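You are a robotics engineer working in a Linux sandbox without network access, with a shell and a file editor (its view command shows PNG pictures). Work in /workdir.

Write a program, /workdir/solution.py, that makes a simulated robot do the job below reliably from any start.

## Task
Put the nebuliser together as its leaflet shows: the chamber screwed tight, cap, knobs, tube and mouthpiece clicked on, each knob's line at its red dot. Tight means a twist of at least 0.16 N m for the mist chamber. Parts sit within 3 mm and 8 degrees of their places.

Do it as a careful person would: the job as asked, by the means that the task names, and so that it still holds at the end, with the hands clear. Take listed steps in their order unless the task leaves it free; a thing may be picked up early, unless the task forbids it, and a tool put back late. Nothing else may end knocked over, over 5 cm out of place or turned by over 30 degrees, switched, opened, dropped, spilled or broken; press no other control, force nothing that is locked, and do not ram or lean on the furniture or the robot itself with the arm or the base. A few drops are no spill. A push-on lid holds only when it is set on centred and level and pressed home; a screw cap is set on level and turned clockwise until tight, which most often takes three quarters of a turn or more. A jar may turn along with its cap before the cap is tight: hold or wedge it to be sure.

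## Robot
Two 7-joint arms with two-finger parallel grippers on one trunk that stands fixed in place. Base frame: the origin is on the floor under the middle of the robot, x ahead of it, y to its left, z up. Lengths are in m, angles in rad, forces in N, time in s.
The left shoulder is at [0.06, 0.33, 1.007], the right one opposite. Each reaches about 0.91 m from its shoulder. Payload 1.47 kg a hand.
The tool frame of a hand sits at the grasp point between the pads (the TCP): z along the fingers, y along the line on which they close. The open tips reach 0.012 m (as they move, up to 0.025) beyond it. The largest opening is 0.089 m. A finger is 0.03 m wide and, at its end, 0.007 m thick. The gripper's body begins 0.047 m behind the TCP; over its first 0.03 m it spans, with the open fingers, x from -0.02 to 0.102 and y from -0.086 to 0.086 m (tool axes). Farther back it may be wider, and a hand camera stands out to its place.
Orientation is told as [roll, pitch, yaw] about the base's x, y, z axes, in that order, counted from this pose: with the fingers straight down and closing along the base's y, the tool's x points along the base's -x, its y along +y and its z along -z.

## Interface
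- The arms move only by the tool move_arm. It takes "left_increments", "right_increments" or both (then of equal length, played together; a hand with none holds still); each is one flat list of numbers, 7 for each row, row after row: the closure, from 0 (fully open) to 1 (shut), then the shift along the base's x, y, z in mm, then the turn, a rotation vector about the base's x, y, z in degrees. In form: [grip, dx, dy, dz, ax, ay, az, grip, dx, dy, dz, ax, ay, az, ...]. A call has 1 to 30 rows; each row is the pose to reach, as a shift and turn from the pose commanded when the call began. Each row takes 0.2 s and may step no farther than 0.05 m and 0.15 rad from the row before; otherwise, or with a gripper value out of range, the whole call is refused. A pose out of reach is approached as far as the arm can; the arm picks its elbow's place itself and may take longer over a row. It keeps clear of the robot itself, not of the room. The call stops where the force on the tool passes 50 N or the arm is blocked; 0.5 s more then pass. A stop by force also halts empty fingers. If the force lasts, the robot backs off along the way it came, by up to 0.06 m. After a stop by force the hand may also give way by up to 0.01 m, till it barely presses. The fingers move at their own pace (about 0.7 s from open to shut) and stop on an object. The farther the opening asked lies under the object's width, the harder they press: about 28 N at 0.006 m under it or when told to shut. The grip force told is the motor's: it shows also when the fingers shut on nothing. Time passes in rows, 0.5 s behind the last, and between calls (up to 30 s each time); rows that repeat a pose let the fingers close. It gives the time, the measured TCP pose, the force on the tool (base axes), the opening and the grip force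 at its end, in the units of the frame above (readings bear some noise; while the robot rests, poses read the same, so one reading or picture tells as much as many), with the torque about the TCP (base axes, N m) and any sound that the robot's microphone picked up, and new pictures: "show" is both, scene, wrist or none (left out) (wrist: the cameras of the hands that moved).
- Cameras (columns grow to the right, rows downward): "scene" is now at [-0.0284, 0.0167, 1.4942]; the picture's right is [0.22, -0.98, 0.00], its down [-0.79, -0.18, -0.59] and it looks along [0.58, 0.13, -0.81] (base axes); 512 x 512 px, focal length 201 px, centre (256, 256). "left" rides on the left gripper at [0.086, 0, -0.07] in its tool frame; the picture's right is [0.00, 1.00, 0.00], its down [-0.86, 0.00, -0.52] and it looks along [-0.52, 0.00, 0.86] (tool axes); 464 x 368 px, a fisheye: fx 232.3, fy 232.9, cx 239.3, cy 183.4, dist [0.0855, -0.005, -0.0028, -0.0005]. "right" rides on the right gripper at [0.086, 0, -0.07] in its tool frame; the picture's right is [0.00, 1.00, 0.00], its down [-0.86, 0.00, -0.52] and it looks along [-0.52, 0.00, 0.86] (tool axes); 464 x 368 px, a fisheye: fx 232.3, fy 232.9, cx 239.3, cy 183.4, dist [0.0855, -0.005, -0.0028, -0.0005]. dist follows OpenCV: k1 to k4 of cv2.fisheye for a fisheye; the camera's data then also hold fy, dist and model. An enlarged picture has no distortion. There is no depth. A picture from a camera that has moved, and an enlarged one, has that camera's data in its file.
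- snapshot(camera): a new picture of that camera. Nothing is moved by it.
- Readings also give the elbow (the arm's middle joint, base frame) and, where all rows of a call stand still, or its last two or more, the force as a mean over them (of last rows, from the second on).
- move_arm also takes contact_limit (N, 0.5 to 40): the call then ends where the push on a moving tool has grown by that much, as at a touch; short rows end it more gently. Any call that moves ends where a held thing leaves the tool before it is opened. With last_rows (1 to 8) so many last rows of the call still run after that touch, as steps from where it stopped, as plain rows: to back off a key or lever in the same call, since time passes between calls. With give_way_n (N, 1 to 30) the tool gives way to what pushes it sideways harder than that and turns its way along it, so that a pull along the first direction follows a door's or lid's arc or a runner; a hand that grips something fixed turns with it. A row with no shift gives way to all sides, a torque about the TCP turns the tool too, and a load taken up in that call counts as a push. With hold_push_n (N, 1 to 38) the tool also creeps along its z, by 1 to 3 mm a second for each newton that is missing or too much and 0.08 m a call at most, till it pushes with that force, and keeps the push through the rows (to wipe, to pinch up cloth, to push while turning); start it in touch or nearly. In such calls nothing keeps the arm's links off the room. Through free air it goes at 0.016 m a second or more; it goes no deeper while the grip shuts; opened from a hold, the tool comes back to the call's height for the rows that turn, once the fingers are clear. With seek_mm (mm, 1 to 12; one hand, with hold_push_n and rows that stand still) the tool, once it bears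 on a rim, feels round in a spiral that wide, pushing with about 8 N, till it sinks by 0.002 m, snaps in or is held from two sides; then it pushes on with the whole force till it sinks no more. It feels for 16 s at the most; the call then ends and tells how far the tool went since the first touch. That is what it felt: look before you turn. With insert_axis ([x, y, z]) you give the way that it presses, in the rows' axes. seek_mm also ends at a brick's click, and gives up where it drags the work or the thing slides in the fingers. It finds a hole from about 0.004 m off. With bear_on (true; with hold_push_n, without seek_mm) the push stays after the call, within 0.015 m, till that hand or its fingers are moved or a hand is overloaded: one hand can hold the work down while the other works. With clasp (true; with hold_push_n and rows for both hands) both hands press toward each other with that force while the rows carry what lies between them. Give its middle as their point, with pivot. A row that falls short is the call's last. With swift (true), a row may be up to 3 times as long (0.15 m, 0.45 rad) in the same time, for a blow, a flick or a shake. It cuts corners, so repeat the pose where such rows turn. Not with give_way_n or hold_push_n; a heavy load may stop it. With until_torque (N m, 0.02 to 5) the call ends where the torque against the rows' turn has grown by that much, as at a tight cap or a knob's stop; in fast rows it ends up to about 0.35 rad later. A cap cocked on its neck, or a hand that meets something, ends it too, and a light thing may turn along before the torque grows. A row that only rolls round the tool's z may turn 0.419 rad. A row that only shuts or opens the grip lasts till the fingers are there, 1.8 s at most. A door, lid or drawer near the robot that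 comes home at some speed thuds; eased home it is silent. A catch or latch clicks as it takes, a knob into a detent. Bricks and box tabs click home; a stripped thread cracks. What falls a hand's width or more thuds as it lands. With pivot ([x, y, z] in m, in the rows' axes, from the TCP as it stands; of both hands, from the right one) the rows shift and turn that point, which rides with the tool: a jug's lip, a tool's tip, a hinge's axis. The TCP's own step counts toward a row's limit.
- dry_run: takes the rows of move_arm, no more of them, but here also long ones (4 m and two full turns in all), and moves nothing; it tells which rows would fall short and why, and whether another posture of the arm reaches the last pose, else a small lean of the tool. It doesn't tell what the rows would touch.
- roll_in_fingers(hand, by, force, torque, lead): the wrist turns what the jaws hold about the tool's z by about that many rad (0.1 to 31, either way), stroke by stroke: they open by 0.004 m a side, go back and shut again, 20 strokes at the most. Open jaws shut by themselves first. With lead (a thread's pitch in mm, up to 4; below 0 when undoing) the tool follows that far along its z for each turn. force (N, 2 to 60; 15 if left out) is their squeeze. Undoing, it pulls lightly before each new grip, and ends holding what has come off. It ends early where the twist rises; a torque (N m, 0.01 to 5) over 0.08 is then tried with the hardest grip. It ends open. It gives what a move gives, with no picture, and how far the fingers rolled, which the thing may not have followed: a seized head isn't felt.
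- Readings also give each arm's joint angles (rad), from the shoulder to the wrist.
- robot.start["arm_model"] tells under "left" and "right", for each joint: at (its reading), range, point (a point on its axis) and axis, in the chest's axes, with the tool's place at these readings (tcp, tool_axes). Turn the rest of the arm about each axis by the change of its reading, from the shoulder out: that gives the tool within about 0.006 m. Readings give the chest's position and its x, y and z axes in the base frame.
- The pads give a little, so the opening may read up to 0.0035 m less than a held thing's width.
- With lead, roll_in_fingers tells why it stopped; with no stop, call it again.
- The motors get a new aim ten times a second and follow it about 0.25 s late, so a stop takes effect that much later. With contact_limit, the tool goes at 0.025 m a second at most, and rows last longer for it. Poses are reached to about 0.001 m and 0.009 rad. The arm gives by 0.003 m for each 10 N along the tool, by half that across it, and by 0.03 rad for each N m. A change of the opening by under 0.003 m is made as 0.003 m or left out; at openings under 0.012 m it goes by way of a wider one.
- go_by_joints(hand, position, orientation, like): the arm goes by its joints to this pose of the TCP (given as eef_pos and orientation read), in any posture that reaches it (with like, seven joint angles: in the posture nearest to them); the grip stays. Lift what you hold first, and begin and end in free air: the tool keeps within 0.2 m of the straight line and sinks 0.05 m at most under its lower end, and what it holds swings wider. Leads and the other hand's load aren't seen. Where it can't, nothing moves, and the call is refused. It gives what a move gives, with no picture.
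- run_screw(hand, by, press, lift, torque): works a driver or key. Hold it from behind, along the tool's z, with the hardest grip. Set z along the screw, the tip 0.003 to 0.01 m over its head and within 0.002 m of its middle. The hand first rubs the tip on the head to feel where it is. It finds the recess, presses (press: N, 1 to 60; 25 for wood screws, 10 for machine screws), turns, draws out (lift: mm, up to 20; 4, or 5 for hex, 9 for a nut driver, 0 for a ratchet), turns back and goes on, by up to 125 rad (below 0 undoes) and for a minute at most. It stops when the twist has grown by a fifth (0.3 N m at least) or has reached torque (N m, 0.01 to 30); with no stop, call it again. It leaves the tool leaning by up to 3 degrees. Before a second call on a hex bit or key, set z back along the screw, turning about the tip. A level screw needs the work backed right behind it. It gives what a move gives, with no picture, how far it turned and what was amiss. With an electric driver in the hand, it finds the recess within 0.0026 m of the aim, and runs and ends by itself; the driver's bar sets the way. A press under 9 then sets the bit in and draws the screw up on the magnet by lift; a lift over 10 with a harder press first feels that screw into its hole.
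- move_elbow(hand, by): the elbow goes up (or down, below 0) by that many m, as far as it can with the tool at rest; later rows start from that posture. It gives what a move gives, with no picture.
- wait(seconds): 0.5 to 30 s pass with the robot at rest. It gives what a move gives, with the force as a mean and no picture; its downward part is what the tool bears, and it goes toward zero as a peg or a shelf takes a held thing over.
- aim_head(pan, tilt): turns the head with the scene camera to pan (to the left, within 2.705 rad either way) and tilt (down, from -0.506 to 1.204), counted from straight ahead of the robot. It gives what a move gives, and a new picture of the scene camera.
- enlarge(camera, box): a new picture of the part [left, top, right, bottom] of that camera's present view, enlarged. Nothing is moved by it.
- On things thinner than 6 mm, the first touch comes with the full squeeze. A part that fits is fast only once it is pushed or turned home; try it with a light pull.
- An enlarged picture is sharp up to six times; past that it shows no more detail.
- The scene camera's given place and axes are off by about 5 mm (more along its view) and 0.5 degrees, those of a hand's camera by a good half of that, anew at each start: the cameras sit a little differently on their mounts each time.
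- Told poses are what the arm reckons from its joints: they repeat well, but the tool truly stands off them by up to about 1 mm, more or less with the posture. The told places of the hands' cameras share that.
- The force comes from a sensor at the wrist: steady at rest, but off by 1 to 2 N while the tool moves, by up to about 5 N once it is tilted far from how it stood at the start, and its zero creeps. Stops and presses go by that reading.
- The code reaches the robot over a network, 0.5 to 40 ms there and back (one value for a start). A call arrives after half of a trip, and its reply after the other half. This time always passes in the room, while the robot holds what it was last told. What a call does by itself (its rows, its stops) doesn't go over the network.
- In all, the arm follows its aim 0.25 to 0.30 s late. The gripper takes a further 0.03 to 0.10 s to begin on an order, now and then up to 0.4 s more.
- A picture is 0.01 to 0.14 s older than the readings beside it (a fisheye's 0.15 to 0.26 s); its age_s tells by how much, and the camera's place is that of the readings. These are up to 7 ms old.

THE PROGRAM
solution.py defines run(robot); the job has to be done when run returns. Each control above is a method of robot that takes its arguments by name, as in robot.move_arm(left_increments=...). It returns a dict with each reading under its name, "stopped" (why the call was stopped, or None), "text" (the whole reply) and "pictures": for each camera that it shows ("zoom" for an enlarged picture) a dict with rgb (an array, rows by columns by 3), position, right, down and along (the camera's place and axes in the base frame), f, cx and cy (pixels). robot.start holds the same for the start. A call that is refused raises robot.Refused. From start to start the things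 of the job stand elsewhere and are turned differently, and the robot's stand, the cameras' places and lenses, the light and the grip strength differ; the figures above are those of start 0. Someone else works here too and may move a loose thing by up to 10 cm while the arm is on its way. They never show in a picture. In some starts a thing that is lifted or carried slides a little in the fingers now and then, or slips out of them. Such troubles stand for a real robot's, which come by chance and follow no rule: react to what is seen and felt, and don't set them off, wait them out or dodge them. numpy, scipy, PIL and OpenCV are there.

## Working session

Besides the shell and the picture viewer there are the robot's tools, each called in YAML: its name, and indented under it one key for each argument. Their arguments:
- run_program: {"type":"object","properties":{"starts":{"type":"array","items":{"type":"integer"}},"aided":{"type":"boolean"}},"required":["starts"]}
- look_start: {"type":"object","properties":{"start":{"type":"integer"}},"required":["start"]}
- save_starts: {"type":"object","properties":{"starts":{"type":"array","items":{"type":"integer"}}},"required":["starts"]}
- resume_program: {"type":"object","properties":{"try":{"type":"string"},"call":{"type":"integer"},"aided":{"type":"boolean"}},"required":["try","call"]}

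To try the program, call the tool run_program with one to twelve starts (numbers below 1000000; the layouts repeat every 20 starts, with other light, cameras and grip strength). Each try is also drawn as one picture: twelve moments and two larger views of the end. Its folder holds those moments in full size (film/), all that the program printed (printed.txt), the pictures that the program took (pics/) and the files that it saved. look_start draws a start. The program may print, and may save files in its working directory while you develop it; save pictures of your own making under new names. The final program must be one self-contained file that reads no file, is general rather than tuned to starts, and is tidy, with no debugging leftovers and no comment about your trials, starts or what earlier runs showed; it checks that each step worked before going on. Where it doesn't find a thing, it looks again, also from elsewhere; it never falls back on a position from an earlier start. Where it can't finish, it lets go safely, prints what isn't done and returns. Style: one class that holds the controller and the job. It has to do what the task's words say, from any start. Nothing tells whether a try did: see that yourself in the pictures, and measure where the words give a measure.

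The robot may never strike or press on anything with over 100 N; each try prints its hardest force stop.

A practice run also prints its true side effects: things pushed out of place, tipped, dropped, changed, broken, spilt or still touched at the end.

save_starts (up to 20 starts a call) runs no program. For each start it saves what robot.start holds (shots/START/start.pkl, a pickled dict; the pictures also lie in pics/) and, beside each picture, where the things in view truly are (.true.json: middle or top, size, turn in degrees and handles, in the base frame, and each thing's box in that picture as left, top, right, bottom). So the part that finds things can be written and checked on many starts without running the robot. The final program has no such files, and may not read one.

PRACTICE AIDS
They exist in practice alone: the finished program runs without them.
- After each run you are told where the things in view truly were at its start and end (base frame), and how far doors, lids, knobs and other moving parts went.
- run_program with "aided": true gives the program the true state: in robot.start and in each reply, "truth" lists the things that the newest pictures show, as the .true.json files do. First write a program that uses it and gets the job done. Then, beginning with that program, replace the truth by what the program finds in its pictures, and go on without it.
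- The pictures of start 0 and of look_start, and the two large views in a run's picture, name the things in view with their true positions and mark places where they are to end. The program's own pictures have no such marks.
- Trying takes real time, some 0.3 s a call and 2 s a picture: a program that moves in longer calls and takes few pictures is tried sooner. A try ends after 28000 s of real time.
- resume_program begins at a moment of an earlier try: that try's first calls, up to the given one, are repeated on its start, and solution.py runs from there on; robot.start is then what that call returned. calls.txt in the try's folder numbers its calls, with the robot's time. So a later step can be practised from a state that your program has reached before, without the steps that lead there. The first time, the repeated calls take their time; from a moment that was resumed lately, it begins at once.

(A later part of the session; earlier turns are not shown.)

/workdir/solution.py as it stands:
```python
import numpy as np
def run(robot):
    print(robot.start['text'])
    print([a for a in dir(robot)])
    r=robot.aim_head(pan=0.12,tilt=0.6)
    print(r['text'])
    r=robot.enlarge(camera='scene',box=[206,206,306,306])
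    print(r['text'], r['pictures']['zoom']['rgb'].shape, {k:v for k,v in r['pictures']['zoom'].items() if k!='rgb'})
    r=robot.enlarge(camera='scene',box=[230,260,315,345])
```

run_program:
  starts: [6]
  aided: true

```text
start 6: the program ran to its end; ended at 1 s after 3 calls; force stops 0; side effects: none; picture: runs/002_start6/film.png
truly, at the start (base frame, m): nebuliser base middle [0.685, 0.03, 0.785], turned -92.0 degrees; cup holder ring middle [0.595, 0.184, 0.758], turned -92.0 degrees; medicine cup middle [0.598, 0.269, 0.766], turned -92.0 degrees; green baffle middle [0.68, 0.181, 0.773], turned -92.0 degrees; air filter middle [0.67, -0.119, 0.761], turned -92.0 degrees; mist chamber middle [0.703, 0.265, 0.791], turned -92.0 degrees; ribbed tube middle [0.765, 0.183, 0.782], turned -92.0 degrees; mouthpiece middle [0.749, -0.122, 0.775], turned -92.0 degrees; filter cap middle [0.667, -0.189, 0.763], turned -92.0 degrees; mist knob middle [0.59, -0.116, 0.759], turned -92.0 degrees; timer knob middle [0.587, -0.186, 0.759], turned -92.0 degrees; plaster pack middle [0.565, 0.42, 0.748], turned -87.0 degrees
truly, at the end (base frame, m): nebuliser base middle [0.685, 0.03, 0.785], turned -92.0 degrees; cup holder ring middle [0.595, 0.184, 0.758], turned -92.0 degrees; medicine cup middle [0.598, 0.269, 0.766], turned -92.0 degrees; green baffle middle [0.68, 0.181, 0.773], turned -92.0 degrees; air filter middle [0.67, -0.119, 0.761], turned -92.0 degrees; mist chamber middle [0.703, 0.265, 0.791], turned -92.0 degrees; ribbed tube middle [0.765, 0.183, 0.782], turned -92.0 degrees; mouthpiece middle [0.749, -0.122, 0.775], turned -92.0 degrees; filter cap middle [0.667, -0.189, 0.763], turned -92.0 degrees; mist knob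 middle [0.59, -0.116, 0.759], turned -92.0 degrees; timer knob middle [0.587, -0.186, 0.759], turned -92.0 degrees; plaster pack middle [0.565, 0.42, 0.748], turned -87.0 degrees
t: 0.0
left_eef_pos: [0.3525, 0.6037, 1.0523]
left_orientation: [0.0, 0.0, -0.002]
left_force: [0.0, 0.0, 0.0]
left_ft_torque: [0.0, 0.0, 0.0]
left_grip_width: 0.089
left_finger_force: 0.1
left_joint angles: [-0.918, -0.271, 0.145, 2.072, 0.038, 1.337, 2.353]
left_elbow: [0.0491, 0.3029, 1.3031]
right_eef_pos: [0.3664, -0.139, 1.1063]
right_orientation: [0.002, 0.002, -0.005]
right_force: [0.0, 0.0, 0.0]
right_ft_torque: [0.0, 0.0, 0.0]
right_grip_width: 0.089
right_finger_force: 0.2
right_joint angles: [1.007, -0.417, -0.347, 2.019, -0.136, 1.518, -2.442]
right_elbow: [0.036, -0.4019, 1.295]
chest position: [-0.0, 0.0, 1.007]
chest axes: [[1.0, -0.0002, 0.0], [0.0002, 1.0, 0.0], [0.0, 0.0, 1.0]]
head pan, tilt: [-0.091, 0.782]
['Refused', '__class__', '__copy__', '__deepcopy__', '__delattr__', '__dict__', '__dir__', '__doc__', '__eq__', '__firstlineno__', '__format__', '__ge__', '__getattr__', '__getattribute__', '__getstate__', '__gt__', '__hash__', '__init__', '__init_subclass__', '__le__', '__lt__', '__module__', '__ne__', '__new__', '__reduce__', '__reduce_ex__', '__repr__', '__setattr__', '__sizeof__', '__static_attributes__', '__str__', '__subclasshook__', '__weakref__', '_answer', '_n', 'start']
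t: 1.2
left_eef_pos: [0.3523, 0.6038, 1.0523]
left_orientation: [0.0, 0.0, 0.0]
left_force: [-0.3, -0.3, 0.1]
left_ft_torque: [0.04, -0.04, 0.0]
left_grip_width: 0.089
left_finger_force: 0.1
left_joint angles: [-0.918, -0.271, 0.145, 2.072, 0.038, 1.337, 2.353]
left_elbow: [0.0491, 0.3029, 1.3031]
right_eef_pos: [0.3664, -0.1389, 1.1063]
right_orientation: [0.002, 0.002, -0.005]
right_force: [0.0, 0.1, 0.0]
right_ft_torque: [-0.01, 0.0, 0.0]
right_grip_width: 0.089
right_finger_force: 0.1
right_joint angles: [1.007, -0.417, -0.347, 2.019, -0.136, 1.518, -2.442]
right_elbow: [0.036, -0.4019, 1.295]
chest position: [-0.0, 0.0, 1.007]
chest axes: [[1.0, 0.0, 0.0], [0.0, 1.0, 0.0], [0.0, 0.0, 1.0]]
head pan, tilt: [0.122, 0.602]
5.12 times; it has an f, cx and cy of its own (512, 512, 3) {'position': array([-0.0114,  0.011 ,  1.5227]), 'right': array([ 0.1213, -0.9926,  0.    ]), 'down': array([-0.5615, -0.0686, -0.8246]), 'along': array([ 0.8185,  0.1   , -0.5657]), 'f': 1299.9, 'cx': 256.0, 'cy': 256.0, 'age_s': 0.046}
```

```bash
cd /workdir; ls -R runs; cat runs/002_start6/calls.txt
```

```text
runs:
002_start6

runs/002_start6:
calls.txt
film
film.png
pics
printed.txt
solution.py

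runs/002_start6/film:
00_0s.png
01_0s.png
02_0s.png
03_1s.png
04_1s.png
05_1s.png
06_1s.png
07_1s.png
08_1s.png
09_1s.png
10_1s.png
11_1s.png

runs/002_start6/pics:
000_left.json
000_left.png
000_right.json
000_right.png
000_scene.json
000_scene.png
001_scene.json
001_scene.png
002_zoom.json
002_zoom.png
003_zoom.json
003_zoom.png
1 1.2 s aim_head
2 1.2 s enlarge
3 1.2 s enlarge
```

View /workdir/runs/002_start6/film.png

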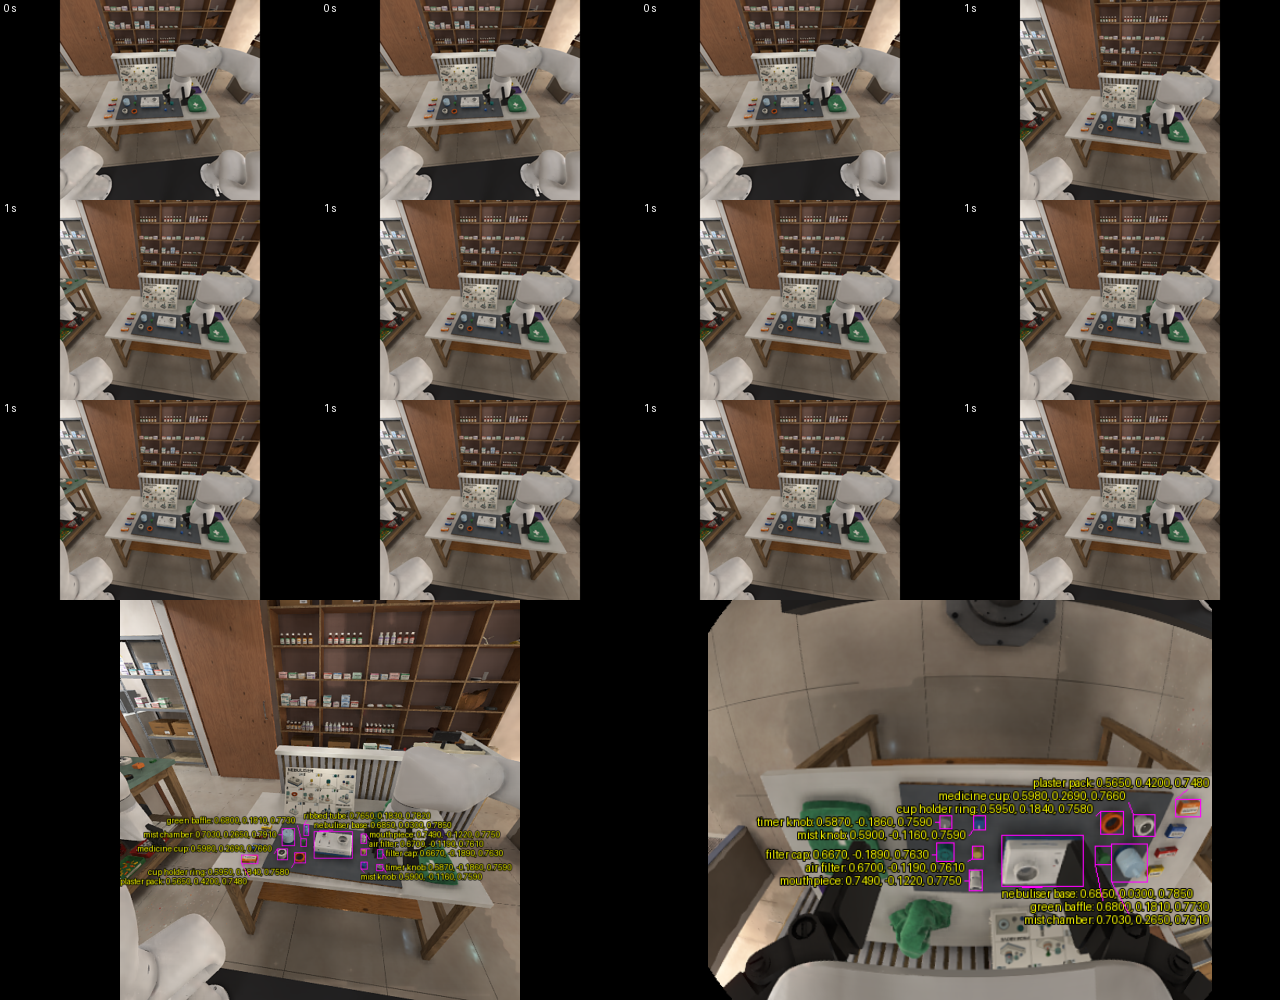

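View /workdir/runs/002_start6/pics/002_zoom.png

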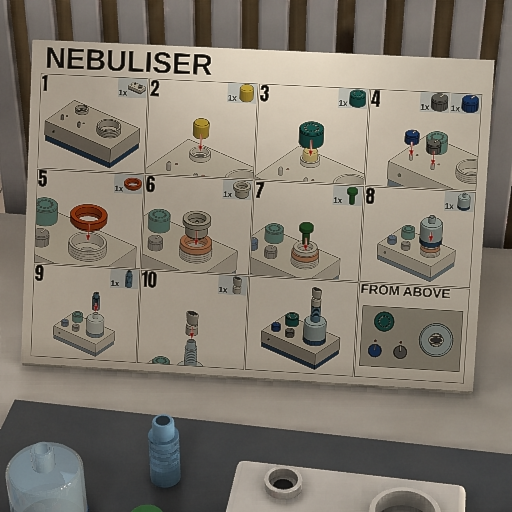

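View /workdir/runs/002_start6/pics/003_zoom.png

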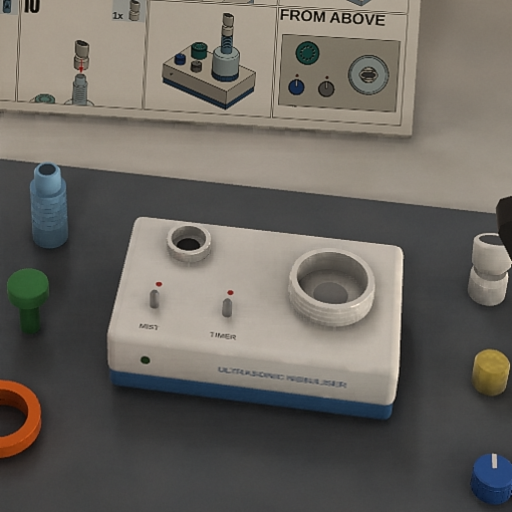

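```bash
cd /workdir; cat > lib0.py <<'E'
import numpy as np, cv2, pickle, time
from scipy.spatial.transform import Rotation as Rot
R0=np.diag([-1.,1,-1])
class B:
    def __init__(s,robot):
        s.r=robot; s.last=robot.start; s.grip={h:1-robot.start[h+'_grip_width']/0.089 for h in('left','right')}
        s.grip={h:float(np.clip(v,0,1)) for h,v in s.grip.items()}
        s.T={}
        s.tr(robot.start)
    def tr(s,r):
        t=r.get('truth')
        if t:
            if isinstance(t,dict): t=t.get('things',[])
            for x in t: s.T[x['name']]=x
    def pos(s,h): return np.array(s.last[h+'_eef_pos'])
    def rot(s,h): return Rot.from_euler('xyz',s.last[h+'_orientation'])
    def call(s,n,**k):
        r=getattr(s.r,n)(**k)
        if 'left_eef_pos' in r: s.last=r
        s.tr(r)
        return r
    def move(s,h,p=None,rot=None,grip=None,step=0.04,astep=0.13,hold=0,**k):
        d=np.zeros(3) if p is None else np.array(p)-s.pos(h)
        rv=np.zeros(3) if rot is None else (rot*s.rot(h).inv()).as_rotvec()
        if grip is not None: s.grip[h]=grip
        n=max(1,int(np.ceil(max(np.linalg.norm(d)/step,np.linalg.norm(rv)/astep))))
        rows=[]
        for i in list(range(1,n+1))+[n]*hold:
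            rows+=[s.grip[h],*(d*i/n*1000),*np.degrees(rv*i/n)]
        return s.call('move_arm',**{h+'_increments':[float(x) for x in rows]},**k)
    def campose(s,h):
        R=s.rot(h).as_matrix()@R0
        c=s.pos(h)+R@[0.086,0,-0.07]
        return c,np.array([R@[0,1,0],R@[-0.857,0,-0.5155],R@[-0.5155,0,0.857]])
    def proj(s,h,P):
        c,A=s.campose(h); q=A@(np.array(P)-c)
        r=np.hypot(q[0],q[1]); th=np.arctan2(r,q[2]); k=[0.0855,-0.005,-0.0028,-0.0005]
        td=th*(1+k[0]*th**2+k[1]*th**4+k[2]*th**6+k[3]*th**8)
        return np.array([239.3+232.3*td*q[0]/r,183.4+232.9*td*q[1]/r])
    def zoom(s,h,P,size):
        u=s.proj(h,P); 
        b=[int(u[0]-size/2),int(u[1]-size/2),int(u[0]-size/2)+size,int(u[1]-size/2)+size]
        return s.call('enlarge',camera=h,box=b)
    def show(s,h,tag=''):
        r=s.last
        print(tag,h,'t',r['t'],r[h+'_eef_pos'],r[h+'_orientation'],'F',r[h+'_force'],'T',r[h+'_ft_torque'],'w',r[h+'_grip_width'],r[h+'_finger_force'],'stop',r['stopped'],{k:v for k,v in r.items() if not k.startswith(('left_','right_','chest','head')) and k not in('t','text','pictures','truth','stopped')})
E
cat > e1.py <<'E'
def run(robot):
    b=B(robot)
    print(type(robot.start['truth']), b.T.keys())
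    E=lambda r,p,y:Rot.from_euler('xyz',[r,p,y],degrees=True)
    b.move('right',[0.45,-0.3,1.05],E(0,0,0))
    b.move('left',[0.5,0.2,1.05],E(0,0,0)); b.show('left')
    r=b.move('left',[0.66,0.17,1.08],E(0,-40,0),show='wrist'); b.show('left'); print(r['text'])
    for box in ([100,60,380,340],[120,100,260,240],[220,100,360,240],[120,170,260,310],[220,170,360,310]):
        r=b.call('enlarge',camera='left',box=box); print(r['text'],r['pictures']['zoom']['rgb'].shape,{k:v for k,v in r['pictures']['zoom'].items() if k!='rgb'})
    for n in ['cup holder ring','medicine cup','green baffle','mist chamber','ribbed tube']:
        c=np.array(b.T[n]['centre'])
        b.move('left',[c[0]-0.0,c[1],0.88],E(0,0,0),show='wrist'); b.show('left',n)
        b.zoom('left',c,130 if 'cham' in n else 90)
    b.move('left',[0.5,0.3,1.0],E(0,0,0))
    for n in ['air filter','mouthpiece','filter cap','mist knob','timer knob']:
        c=np.array(b.T[n]['centre'])
        b.move('right',[c[0]-0.0,c[1],0.86],E(0,0,0),show='wrist'); b.show('right',n)
        b.zoom('right',c,80)
    c=np.array(b.T['nebuliser base']['centre'])
    b.move('right',[0.6,-0.15,0.92],E(0,0,0))
    b.move('right',[c[0],c[1],0.9],E(0,0,0),show='wrist')
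    b.zoom('right',c+[0,0,0.035],280)
    b.zoom('right',c+[0.01,-0.045,0.025],100)
    b.zoom('right',c+[0.025,0.05,0.025],80)
    b.zoom('right',c+[-0.025,0.04,0.025],100)
E
cat lib0.py e1.py > solution.py
```

```text
(no output)
```

run_program:
  starts: [2]
  aided: true

```text
start 2: the program ran to its end; ended at 28 s after 35 calls; force stops 0; side effects: none; picture: runs/003_start2/film.png
truly, at the start (base frame, m): nebuliser base middle [0.69, 0.02, 0.785], turned -90.0 degrees; cup holder ring middle [0.595, 0.17, 0.758], turned -90.0 degrees; medicine cup middle [0.595, 0.255, 0.766], turned -90.0 degrees; green baffle middle [0.68, 0.17, 0.773], turned -90.0 degrees; air filter middle [0.68, -0.13, 0.761], turned -90.0 degrees; mist chamber middle [0.7, 0.255, 0.791], turned -90.0 degrees; ribbed tube middle [0.765, 0.175, 0.782], turned -90.0 degrees; mouthpiece middle [0.76, -0.13, 0.775], turned -90.0 degrees; filter cap middle [0.68, -0.2, 0.763], turned -90.0 degrees; mist knob middle [0.6, -0.13, 0.759], turned -90.0 degrees; timer knob middle [0.6, -0.2, 0.759], turned -90.0 degrees; plaster pack middle [0.565, 0.42, 0.748], turned -87.0 degrees; nebuliser parts board middle [0.68, 0.02, 0.751], turned -90.0 degrees
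truly, at the end (base frame, m): nebuliser base middle [0.69, 0.02, 0.785], turned -90.0 degrees; cup holder ring middle [0.595, 0.17, 0.758], turned -90.0 degrees; medicine cup middle [0.595, 0.255, 0.766], turned -90.0 degrees; green baffle middle [0.68, 0.17, 0.773], turned -90.0 degrees; air filter middle [0.68, -0.13, 0.761], turned -90.0 degrees; mist chamber middle [0.7, 0.255, 0.791], turned -90.0 degrees; ribbed tube middle [0.765, 0.175, 0.782], turned -90.0 degrees; mouthpiece middle [0.76, -0.13, 0.775], turned -90.0 degrees; filter cap middle [0.68, -0.2, 0.763], turned -90.0 degrees; mist knob middle [0.6, -0.13, 0.759], turned -90.0 degrees; timer knob middle [0.6, -0.2, 0.759], turned -90.0 degrees; nebuliser parts board middle [0.68, 0.02, 0.751], turned -90.0 degrees; plaster pack middle [0.565, 0.42, 0.748], turned -87.0 degrees; gauze pack middle [0.64, 0.415, 0.748], turned -94.0 degrees; nebuliser leaflet middle [0.962, 0.127, 0.873], turned -88.0 degrees; ointment pack middle [0.715, 0.42, 0.748], turned -88.0 degrees
t': array([0.0013, 1.    , 0.0011]), 'down': array([ 0.3207, -0.0015,  0.9472]), 'along': array([ 9.472e-01, -9.000e-04, -3.208e-01]), 'f': 665.2, 'cx': 59.6, 'cy': 41.1, 'age_s': 0.186}
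cup holder ring left t 6.5 [0.5948, 0.1697, 0.8794] [0.003, 0.0, -0.002] F [-0.2, 0.1, -0.3] T [-0.03, -0.05, -0.01] w 0.0888 0.0 stop None {"left joints allow a turn about the tool's z of": [0.175, -6.283]}
medicine cup left t 8.5 [0.5956, 0.2541, 0.8798] [0.003, 0.0, -0.002] F [0.1, 0.1, -0.3] T [-0.02, 0.02, 0.0] w 0.0888 0.0 stop None {"left joints allow a turn about the tool's z of": [0.0, -6.283]}
green baffle left t 10.5 [0.6799, 0.1717, 0.8805] [-0.005, 0.0, 0.0] F [-0.1, 0.1, -0.5] T [-0.03, -0.02, 0.0] w 0.0888 0.0 stop None {"left joints allow a turn about the tool's z of": [0.175, -6.283]}
mist chamber left t 11.7 [0.6996, 0.2535, 0.8801] [-0.003, 0.0, -0.002] F [0.2, -0.1, -0.2] T [-0.03, 0.05, -0.01] w 0.0888 0.0 stop None {"left joints allow a turn about the tool's z of": [0.0, -6.283]}
ribbed tube left t 13.0 [0.7578, 0.184, 0.8797] [0.005, 0.0, 0.0] F [0.1, 0.1, -0.5] T [-0.03, 0.01, -0.01] w 0.0888 0.1 stop None {'left hand out of reach, approached as far as the arm can': 'row 3 (row 3: the arm is stretched; short by 0.011 m and 0.0 rad)', "left joints allow a turn about the tool's z of": [0.175, -6.109]}
air filter right t 18.8 [0.6801, -0.1303, 0.8601] [0.0, -0.002, -0.001] F [0.2, 0.1, 0.1] T [-0.01, 0.02, 0.0] w 0.0888 0.1 stop None {"right joints allow a turn about the tool's z of": [5.585, -0.698]}
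mouthpiece right t 20.4 [0.7393, -0.1316, 0.8597] [0.002, 0.002, 0.005] F [0.1, 0.2, -0.1] T [-0.03, 0.01, 0.0] w 0.0888 0.1 stop None {'right hand out of reach, approached as far as the arm can': 'row 2 (row 2: joint 1 at its end (1 is at the shoulder); short by 0.021 m and 0.0 rad)', "right joints allow a turn about the tool's z of": [5.585, -0.524]}
filter cap right t 21.8 [0.6791, -0.2002, 0.8602] [0.007, -0.004, -0.004] F [0.0, -0.1, 0.2] T [0.0, 0.0, 0.0] w 0.0888 0.1 stop None {"right joints allow a turn about the tool's z of": [5.585, -0.698]}
mist knob right t 23.8 [0.6009, -0.1295, 0.8589] [-0.003, 0.004, -0.004] F [-0.1, -0.1, 0.2] T [0.02, -0.02, 0.0] w 0.0888 0.1 stop None {"right joints allow a turn about the tool's z of": [5.585, -0.873]}
timer knob right t 24.9 [0.5993, -0.1994, 0.8602] [-0.002, -0.002, 0.004] F [0.0, 0.3, 0.4] T [-0.03, -0.01, 0.0] w 0.0888 0.0 stop None {"right joints allow a turn about the tool's z of": [5.76, -0.873]}
```

```bash
cd /workdir; cat runs/003_start2/printed.txt | head -40; ls runs/003_start2/pics/*.png; cat > mont.py <<'E'
import sys,glob
from PIL import Image, ImageDraw
def mont(files,cols=3,out='m.png',rot=True,scale=1):
    ims=[Image.open(f).convert('RGB') for f in files]
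    if rot: ims=[i.rotate(180) if i.size!=(512,512) else i for i in ims]
    ims=[i.resize((int(i.width*scale),int(i.height*scale)),Image.LANCZOS) for i in ims]
    w=max(i.width for i in ims);h=max(i.height for i in ims)
    M=Image.new('RGB',(w*cols,h*((len(ims)+cols-1)//cols)))
    for k,i in enumerate(ims):
        ImageDraw.Draw(i).text((2,2),files[k].split('/')[-1],fill=(255,255,0))
        M.paste(i,(w*(k%cols),h*(k//cols)))
    M.save(out)
if __name__=='__main__':
    mont(sys.argv[3:],int(sys.argv[1]),scale=float(sys.argv[2]))
E
python3 mont.py 3 1 runs/003_start2/pics/00[1-6]*.png
```

```text
<class 'list'> dict_keys(['nebuliser base', 'cup holder ring', 'medicine cup', 'green baffle', 'air filter', 'mist chamber', 'ribbed tube', 'mouthpiece', 'filter cap', 'mist knob', 'timer knob', 'plaster pack', 'nebuliser parts board'])
 left t 2.5 [0.5, 0.2008, 1.0498] [-0.002, 0.0, 0.002] F [-0.2, 0.6, -0.5] T [-0.1, -0.03, 0.0] w 0.0888 0.1 stop None {"left joints allow a turn about the tool's z of": [0.175, -5.76]}
 left t 4.3 [0.6596, 0.1694, 1.0808] [0.0, -0.698, 0.0] F [0.0, 0.7, 0.2] T [-0.04, 0.01, -0.09] w 0.0888 0.0 stop None {"left joints allow a turn about the tool's z of": [0.349, -5.585]}
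t: 4.3
left_eef_pos: [0.6596, 0.1694, 1.0808]
left_orientation: [0.0, -0.698, 0.0]
left_force: [0.0, 0.7, 0.2]
left_ft_torque: [-0.04, 0.01, -0.09]
left_grip_width: 0.0888
left_finger_force: 0.0
left_joint angles: [0.6, 0.045, -0.311, 1.948, -0.368, 0.503, -2.581]
left_elbow: [0.1208, 0.307, 1.297]
right_eef_pos: [0.4497, -0.2998, 1.0506]
right_orientation: [0.0, -0.002, 0.0]
right_force: [0.1, 0.1, 0.1]
right_ft_torque: [-0.01, 0.01, 0.0]
right_grip_width: 0.0888
right_finger_force: 0.1
right_joint angles: [1.307, -0.613, -0.939, 2.082, -0.487, 1.464, -2.62]
right_elbow: [0.0641, -0.479, 1.2638]
left joints allow a turn about the tool's z of: [0.349, -5.585]
chest position: [-0.0, -0.0001, 1.007]
chest axes: [[1.0, 0.0, 0.0], [0.0, 1.0, 0.0], [0.0, 0.0, 1.0]]
head pan, tilt: [-0.119, 0.665]
1.31 times; it has an f, cx and cy of its own (464, 464, 3) {'position': array([0.5484, 0.1692, 1.0781]), 'right': array([0.0012, 1.    , 0.0015]), 'down': array([ 0.3221, -0.0018,  0.9467]), 'along': array([ 9.467e-01, -7.000e-04, -3.221e-01]), 'f': 303.4, 'cx': 230.4, 'cy': 198.7, 'age_s': 0.196}
3.01 times; it has an f, cx and cy of its own (464, 464, 3) {'position': array([0.5484, 0.1694, 1.0779]), 'right': array([0.0012, 1.    , 0.0014]), 'down': array([ 0.3218, -0.0017,  0.9468]), 'along': array([ 9.468e-01, -7.000e-04, -3.218e-01]), 'f': 700.0, 'cx': 399.0, 'cy': 278.5, 'age_s': 0.169}
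3.01 times; it has an f, cx and cy of its own (464, 464, 3) {'position': array([0.5484, 0.1694, 1.0778]), 'right': array([0.0014, 1.    , 0.0013]), 'down': array([ 0.3214, -0.0017,  0.9469]), 'along': array([ 9.469e-01, -9.000e-04, -3.214e-01]), 'f': 698.4, 'cx': 60.0, 'cy': 278.4, 'age_s': 0.186}
2.87 times; it has an f, cx and cy of its own (464, 464, 3) {'position': array([0.5484, 0.1694, 1.0779]), 'right': array([0.0014, 1.    , 0.0012]), 'down': array([ 0.321 , -0.0016,  0.9471]), 'along': array([ 9.471e-01, -9.000e-04, -3.210e-01]), 'f': 666.8, 'cx': 399.3, 'cy': 40.8, 'age_s': 0.193}
2.86 times; it has an f, cx and cy of its own (464, 464, 3) {'position': array([0.5484, 0.1694, 1.0779]), 'right': array([0.0013, 1.    , 0.0011]), 'down': array([ 0.3207, -0.0015,  0.9472]), 'along': array([ 9.472e-01, -9.000e-04, -3.208e-01]), 'f': 665.2, 'cx': 59.6, 'cy': 41.1, 'age_s': 0.186}
cup holder ring left t 6.5 [0.5948, 0.1697, 0.8794] [0.003, 0.0, -0.002] F [-0.2, 0.1, -0.3] T [-0.03, -0.05, -0.01] w 0.0888 0.0 stop None {"left joints allow a turn about the tool's z of": [0.175, -6.283]}
medicine cup left t 8.5 [0.5956, 0.2541, 0.8798] [0.003, 0.0, -0.002] F [0.1, 0.1, -0.3] T [-0.02, 0.02, 0.0] w 0.0888 0.0 stop None {"left joints allow a turn about the tool's z of": [0.0, -6.283]}
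green baffle left t 10.5 [0.6799, 0.1717, 0.8805] [-0.005, 0.0, 0.0] F [-0.1, 0.1, -0.5] T [-0.03, -0.02, 0.0] w 0.0888 0.0 stop None {"left joints allow a turn about the tool's z of": [0.175, -6.283]}
mist chamber left t 11.7 [0.6996, 0.2535, 0.8801] [-0.003, 0.0, -0.002] F [0.2, -0.1, -0.2] T [-0.03, 0.05, -0.01] w 0.0888 0.0 stop None {"left joints allow a turn about the tool's z of": [0.0, -6.283]}
ribbed tube left t 13.0 [0.7578, 0.184, 0.8797] [0.005, 0.0, 0.0] F [0.1, 0.1, -0.5] T [-0.03, 0.01, -0.01] w 0.0888 0.1 stop None {'left hand out of reach, approached as far as the arm can': 'row 3 (row 3: the arm is stretched; short by 0.011 m and 0.0 rad)', "left joints allow a turn about the tool's z of": [0.175, -6.109]}
air filter right t 18.8 [0.6801, -0.1303, 0.8601] [0.0, -0.002, -0.001] F [0.2, 0.1, 0.1] T [-0.01, 0.02, 0.0] w 0.0888 0.1 stop None {"right joints allow a turn about the tool's z of": [5.585, -0.698]}
mouthpiece right t 20.4 [0.7393, -0.1316, 0.8597] [0.002, 0.002, 0.005] F [0.1, 0.2, -0.1] T [-0.03, 0.01, 0.0] w 0.0888 0.1 stop None {'right hand out of reach, approached as far as the arm can': 'row 2 (row 2: joint 1 at its end (1 is at the shoulder); short by 0.021 m and 0.0 rad)', "right joints allow a turn about the tool's z of": [5.585, -0.524]}
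filter cap right t 21.8 [0.6791, -0.2002, 0.8602] [0.007, -0.004, -0.004] F [0.0, -0.1, 0.2] T [0.0, 0.0, 0.0] w 0.0888 0.1 stop None {"right joints allow a turn about the tool's z of": [5.585, -0.698]}
mist knob right t 23.8 [0.6009, -0.1295, 0.8589] [-0.003, 0.004, -0.004] F [-0.1, -0.1, 0.2] T [0.02, -0.02, 0.0] w 0.0888 0.1 stop None {"right joints allow a turn about the tool's z of": [5.585, -0.873]}
timer knob right t 24.9 [0.5993, -0.1994, 0.8602] [-0.002, -0.002, 0.004] F [0.0, 0.3, 0.4] T [-0.03, -0.01, 0.0] w 0.0888 0.0 stop None {"right joints allow a turn about the tool's z of": [5.76, -0.873]}
runs/003_start2/pics/000_left.png
runs/003_start2/pics/000_right.png
runs/003_start2/pics/000_scene.png
runs/003_start2/pics/003_left.png
runs/003_start2/pics/004_zoom.png
runs/003_start2/pics/005_zoom.png
runs/003_start2/pics/006_zoom.png
runs/003_start2/pics/007_zoom.png
runs/003_start2/pics/008_zoom.png
runs/003_start2/pics/009_left.png
runs/003_start2/pics/011_zoom.png
runs/003_start2/pics/012_left.png
runs/003_start2/pics/013_zoom.png
runs/003_start2/pics/014_left.png
runs/003_start2/pics/015_zoom.png
runs/003_start2/pics/016_left.png
runs/003_start2/pics/018_zoom.png
runs/003_start2/pics/019_left.png
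runs/003_start2/pics/020_zoom.png
runs/003_start2/pics/022_right.png
runs/003_start2/pics/024_zoom.png
runs/003_start2/pics/025_right.png
runs/003_start2/pics/026_zoom.png
runs/003_start2/pics/027_right.png
runs/003_start2/pics/028_zoom.png
runs/003_start2/pics/029_right.png
runs/003_start2/pics/031_zoom.png
runs/003_start2/pics/032_right.png
runs/003_start2/pics/033_zoom.png
runs/003_start2/pics/035_right.png
runs/003_start2/pics/036_zoom.png
runs/003_start2/pics/037_zoom.png
runs/003_start2/pics/038_zoom.png
runs/003_start2/pics/039_zoom.png
```

View /workdir/m.png

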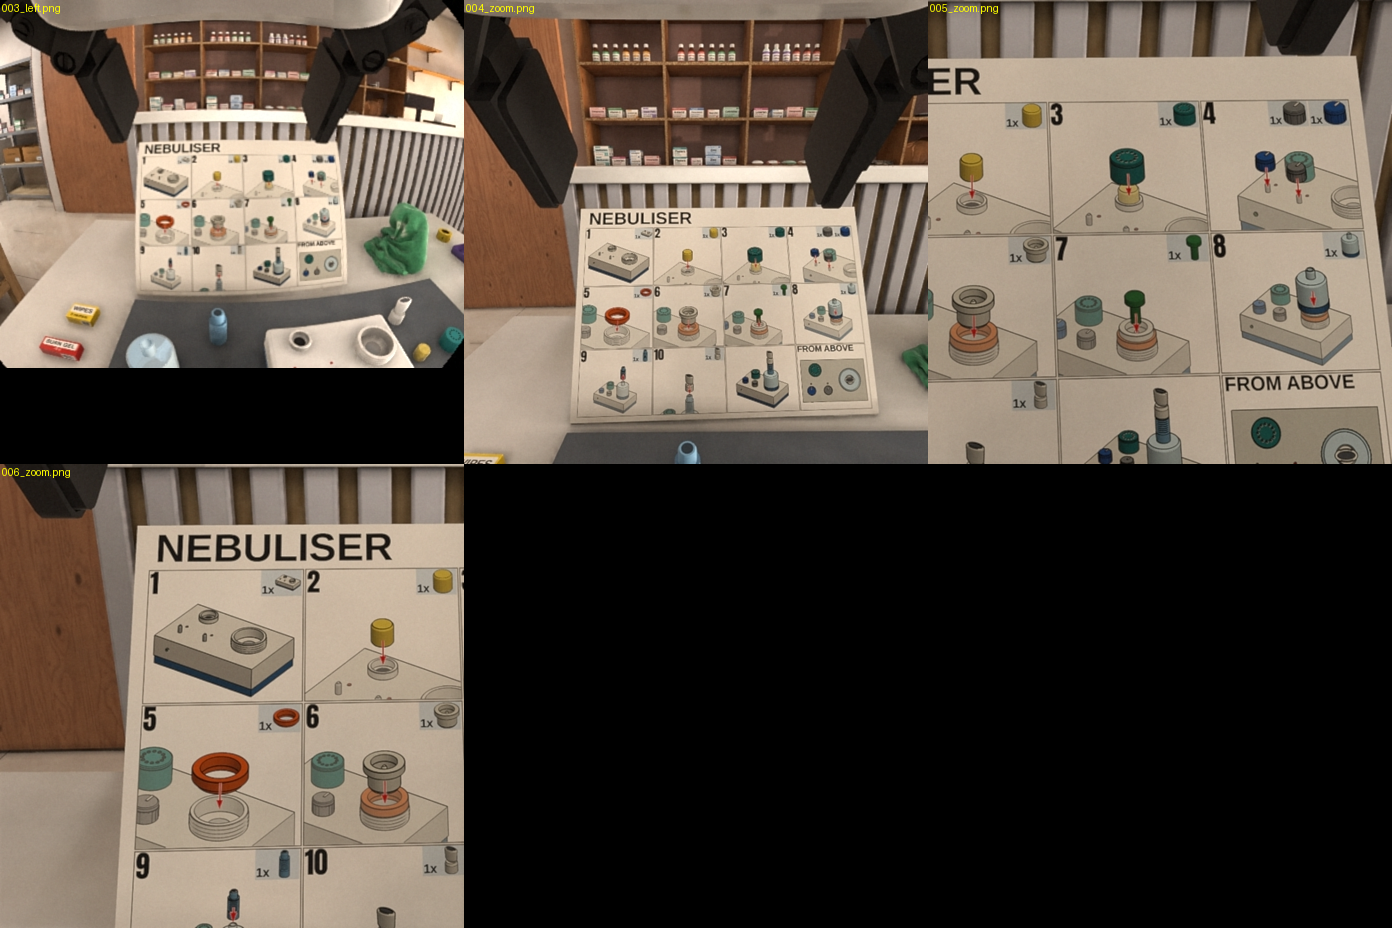

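```bash
cd /workdir; P=runs/003_start2/pics; python3 mont.py 3 1 $P/007*.png $P/008*.png $P/009*.png $P/011*.png $P/013*.png $P/015*.png $P/016*.png $P/018*.png $P/020*.png; cp m.png m1.png;  python3 mont.py 3 1 $P/0{24,26,28,31,33,36,37,38,39}*.png
```

```text
(no output)
```

View /workdir/m1.png

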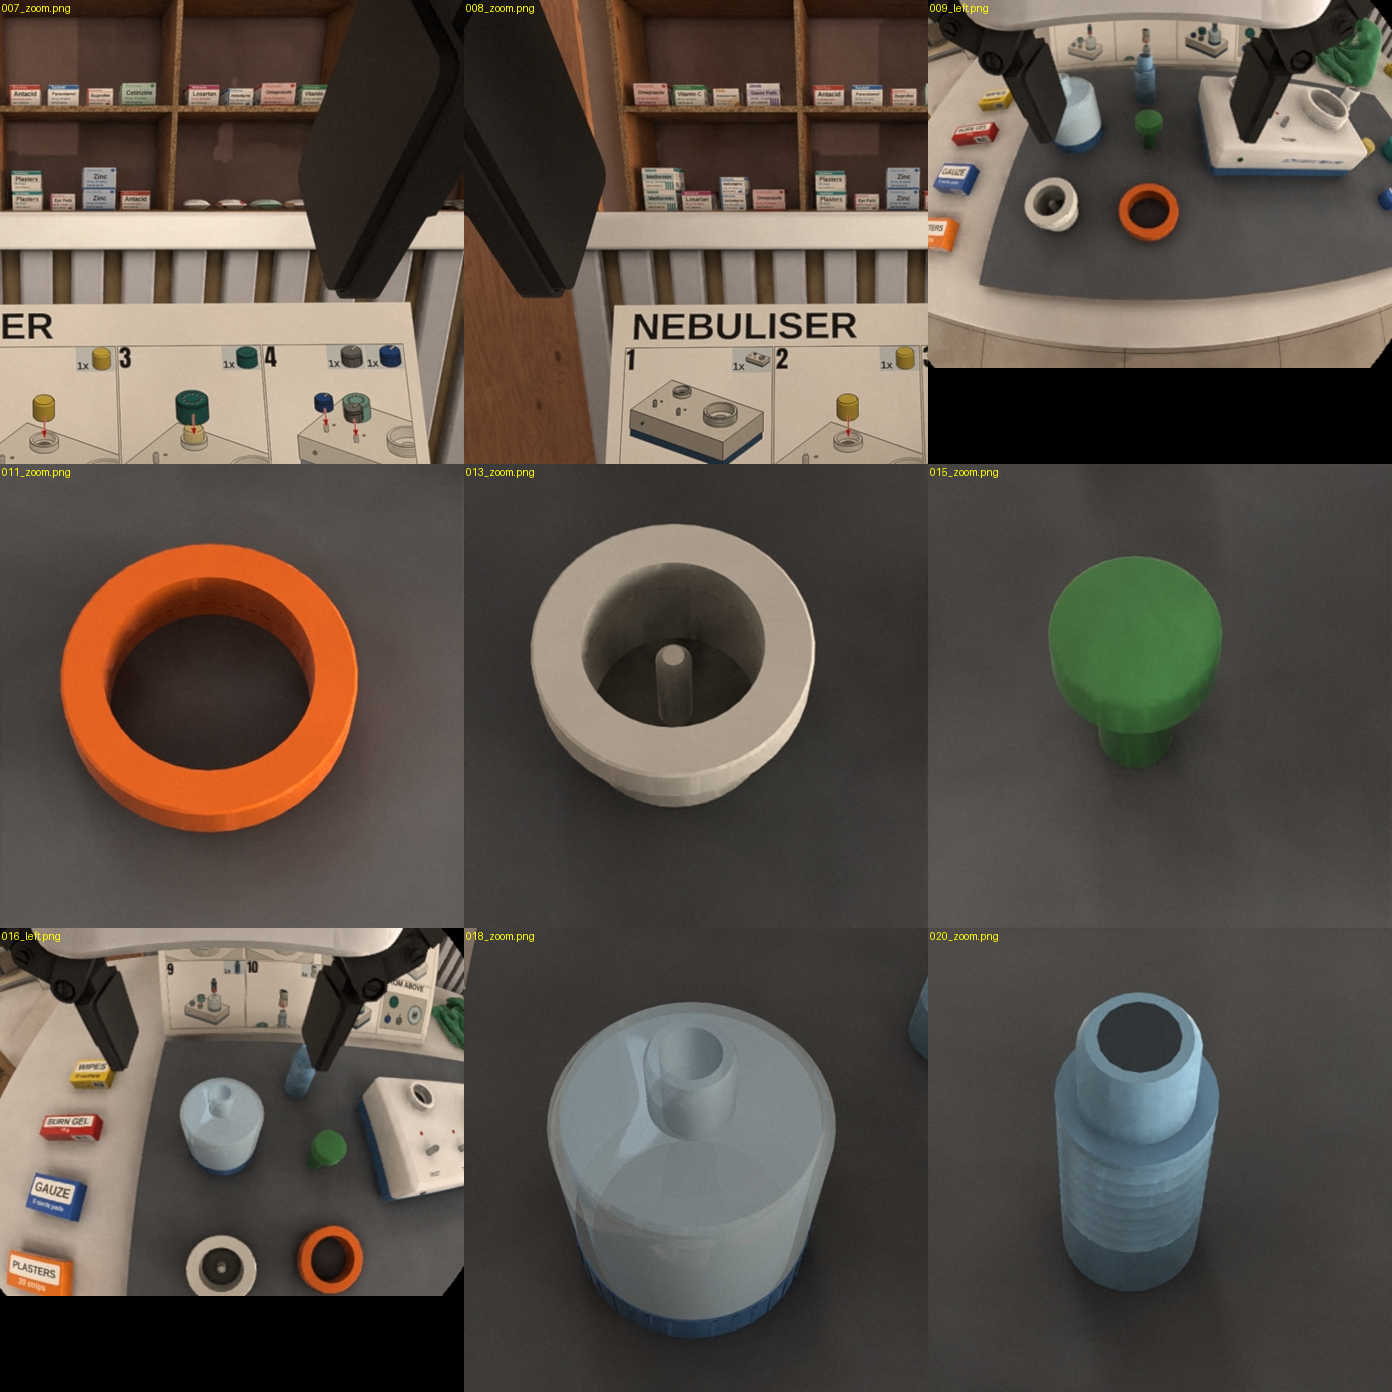

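View /workdir/m.png

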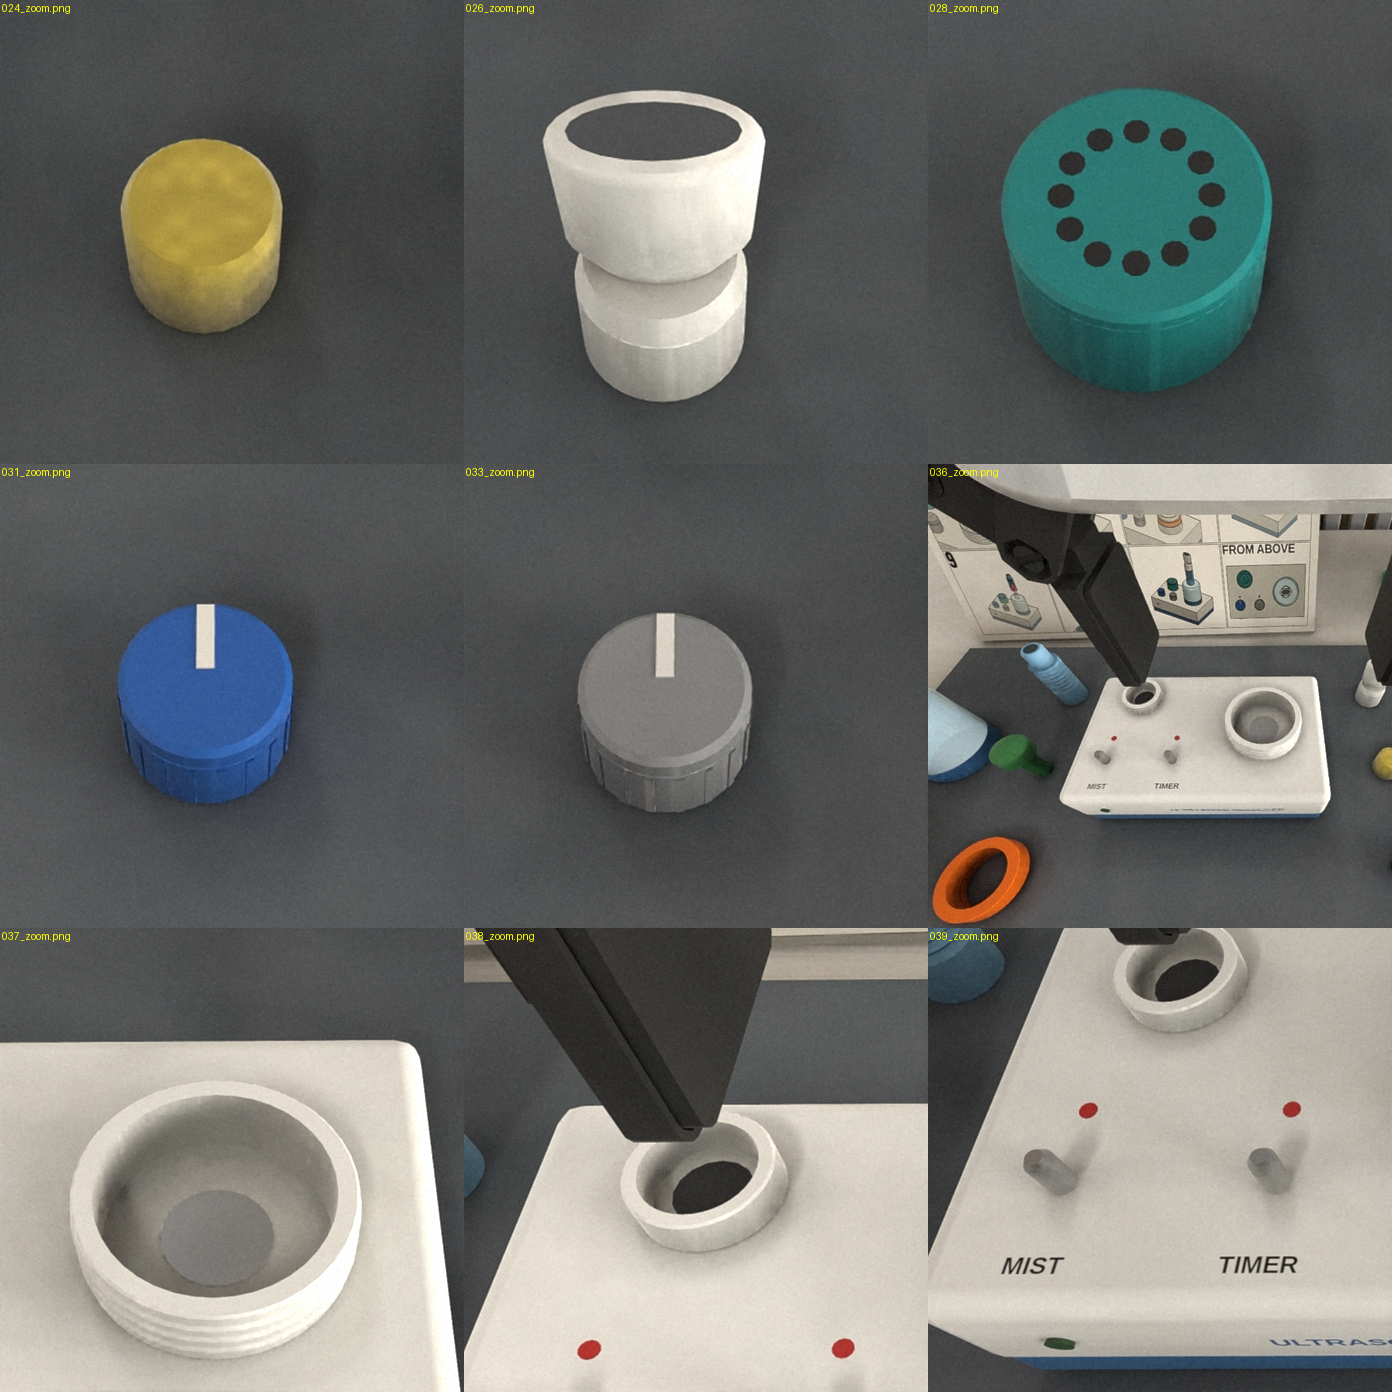

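```bash
cd /workdir; cat >> lib0.py <<'E'
def E(r,p,y): return Rot.from_euler('xyz',[r,p,y],degrees=True)
def lean(az,tilt): return Rot.from_euler('z',az,degrees=True)*Rot.from_euler('y',-tilt,degrees=True)*Rot.from_euler('z',np.pi)
E
cat > e2.py <<'E'
def run(robot):
    b=B(robot)
    C={n:np.array(t['centre']) for n,t in b.T.items()}
    log=[]
    def z(h,P,size,tag):
        r=b.zoom(h,P,size); log.append((tag,h,r['pictures']['zoom']))
    b.move('right',[0.45,-0.3,1.05],E(0,0,0))
    b.move('left',[0.52,0.21,0.95],E(0,-35,0))
    b.move('left',[0.52,0.21,0.81],E(0,-35,0)); b.show('left')
    for i in range(3): b.call('wait',seconds=0.5); b.show('left')
    for n in ['cup holder ring','medicine cup']: z('left',C[n],90,'side '+n)
    b.move('left',[0.52,0.12,0.81],E(0,-35,0),hold=4); b.show('left')
    for n in ['green baffle','mist chamber','ribbed tube']: z('left',C[n],78,'side '+n)
    c=C['nebuliser base']
    z('left',c+[0.01,-0.045,0.025],78,'side well');z('left',c+[0.0,0.045,0.025],78,'side socket')
    b.move('left',[0.5,0.35,1.0],E(0,0,0))
    b.move('right',[0.52,-0.165,0.95],E(0,-35,0))
    b.move('right',[0.52,-0.165,0.81],E(0,-35,0),hold=4)
    for n in ['air filter','mouthpiece','filter cap','mist knob']: z('right',C[n],78,'side '+n)
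    b.move('right',[0.5,-0.35,1.0],E(0,0,0))
    for h,sg in(('left',1),('right',-1)):
        try:
            r=b.call('go_by_joints',hand=h,position=[0.55,0.33*sg,1.0],orientation=lean(0,20).as_euler('xyz').tolist(),like=[0,0,0,2.0,0,0.8,0])
            b.show(h); print(r[h+'_joint angles'])
        except robot.Refused as e: print(e)
    for n in ['cup holder ring','medicine cup','green baffle','mist chamber','ribbed tube']:
        for az in(-45,10):
            b.move('left',[*C[n][:2],b.T[n]['foot_top_z'][1]+0.06],lean(az,20),hold=4); 
            z('left',C[n],150 if 'cham' in n else 100,n)
    b.show('left'); print(b.last['left_joint angles'])
    for az,t,d in((-60,25,[0,0,0]),(-30,20,[0,0,0]),(10,30,[0,0,0]),(-30,40,[0,0,0]),(-30,20,[-0.04,0.04,0.06])):
        r=b.move('left',c+[0,0,0.1]+d,lean(az,t),hold=4,show='wrist'); b.show('left'); print(b.last['left_joint angles'])
        z('left',c+[0,0,0.02],280,'base')
        z('left',c+[0.01,-0.045,0.025],110,'well')
        z('left',c+[0.0,0.04,0.025],150,'socket')
    b.move('left',[0.55,0.33,1.0],lean(0,20))
    for n in ['air filter','mouthpiece','filter cap','mist knob','timer knob']:
        for az in(45,-10):
            b.move('right',[*C[n][:2],b.T[n]['foot_top_z'][1]+0.06],lean(az,25),hold=4); 
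            z('right',C[n],80,n)
    b.move('right',[0.6,-0.15,0.9],lean(30,25))
    for az,t,d in((60,30,[0,0,0]),(30,25,[0,0,0]),(-10,35,[0,0,0]),(30,45,[0,0,0]),(30,25,[0.03,0.07,0.0])):
        r=b.move('right',c+[0,0,0.1]+d,lean(az,t),hold=4,show='wrist'); b.show('right'); print(b.last['right_joint angles'])
        try:
            z('right',c+[0,0,0.02],280,'base')
            z('right',c+[0.01,-0.045,0.025],110,'well')
            z('right',c+[0.0,0.04,0.025],150,'socket')
        except robot.Refused as e: print(e)
    for g in (0.4,0.7,1):
        b.move('right',grip=g,hold=4,show='wrist'); b.show('right')
    pickle.dump(log,open('geo.pkl','wb'))
E
cat lib0.py e2.py > solution.py
```

```text
(no output)
```

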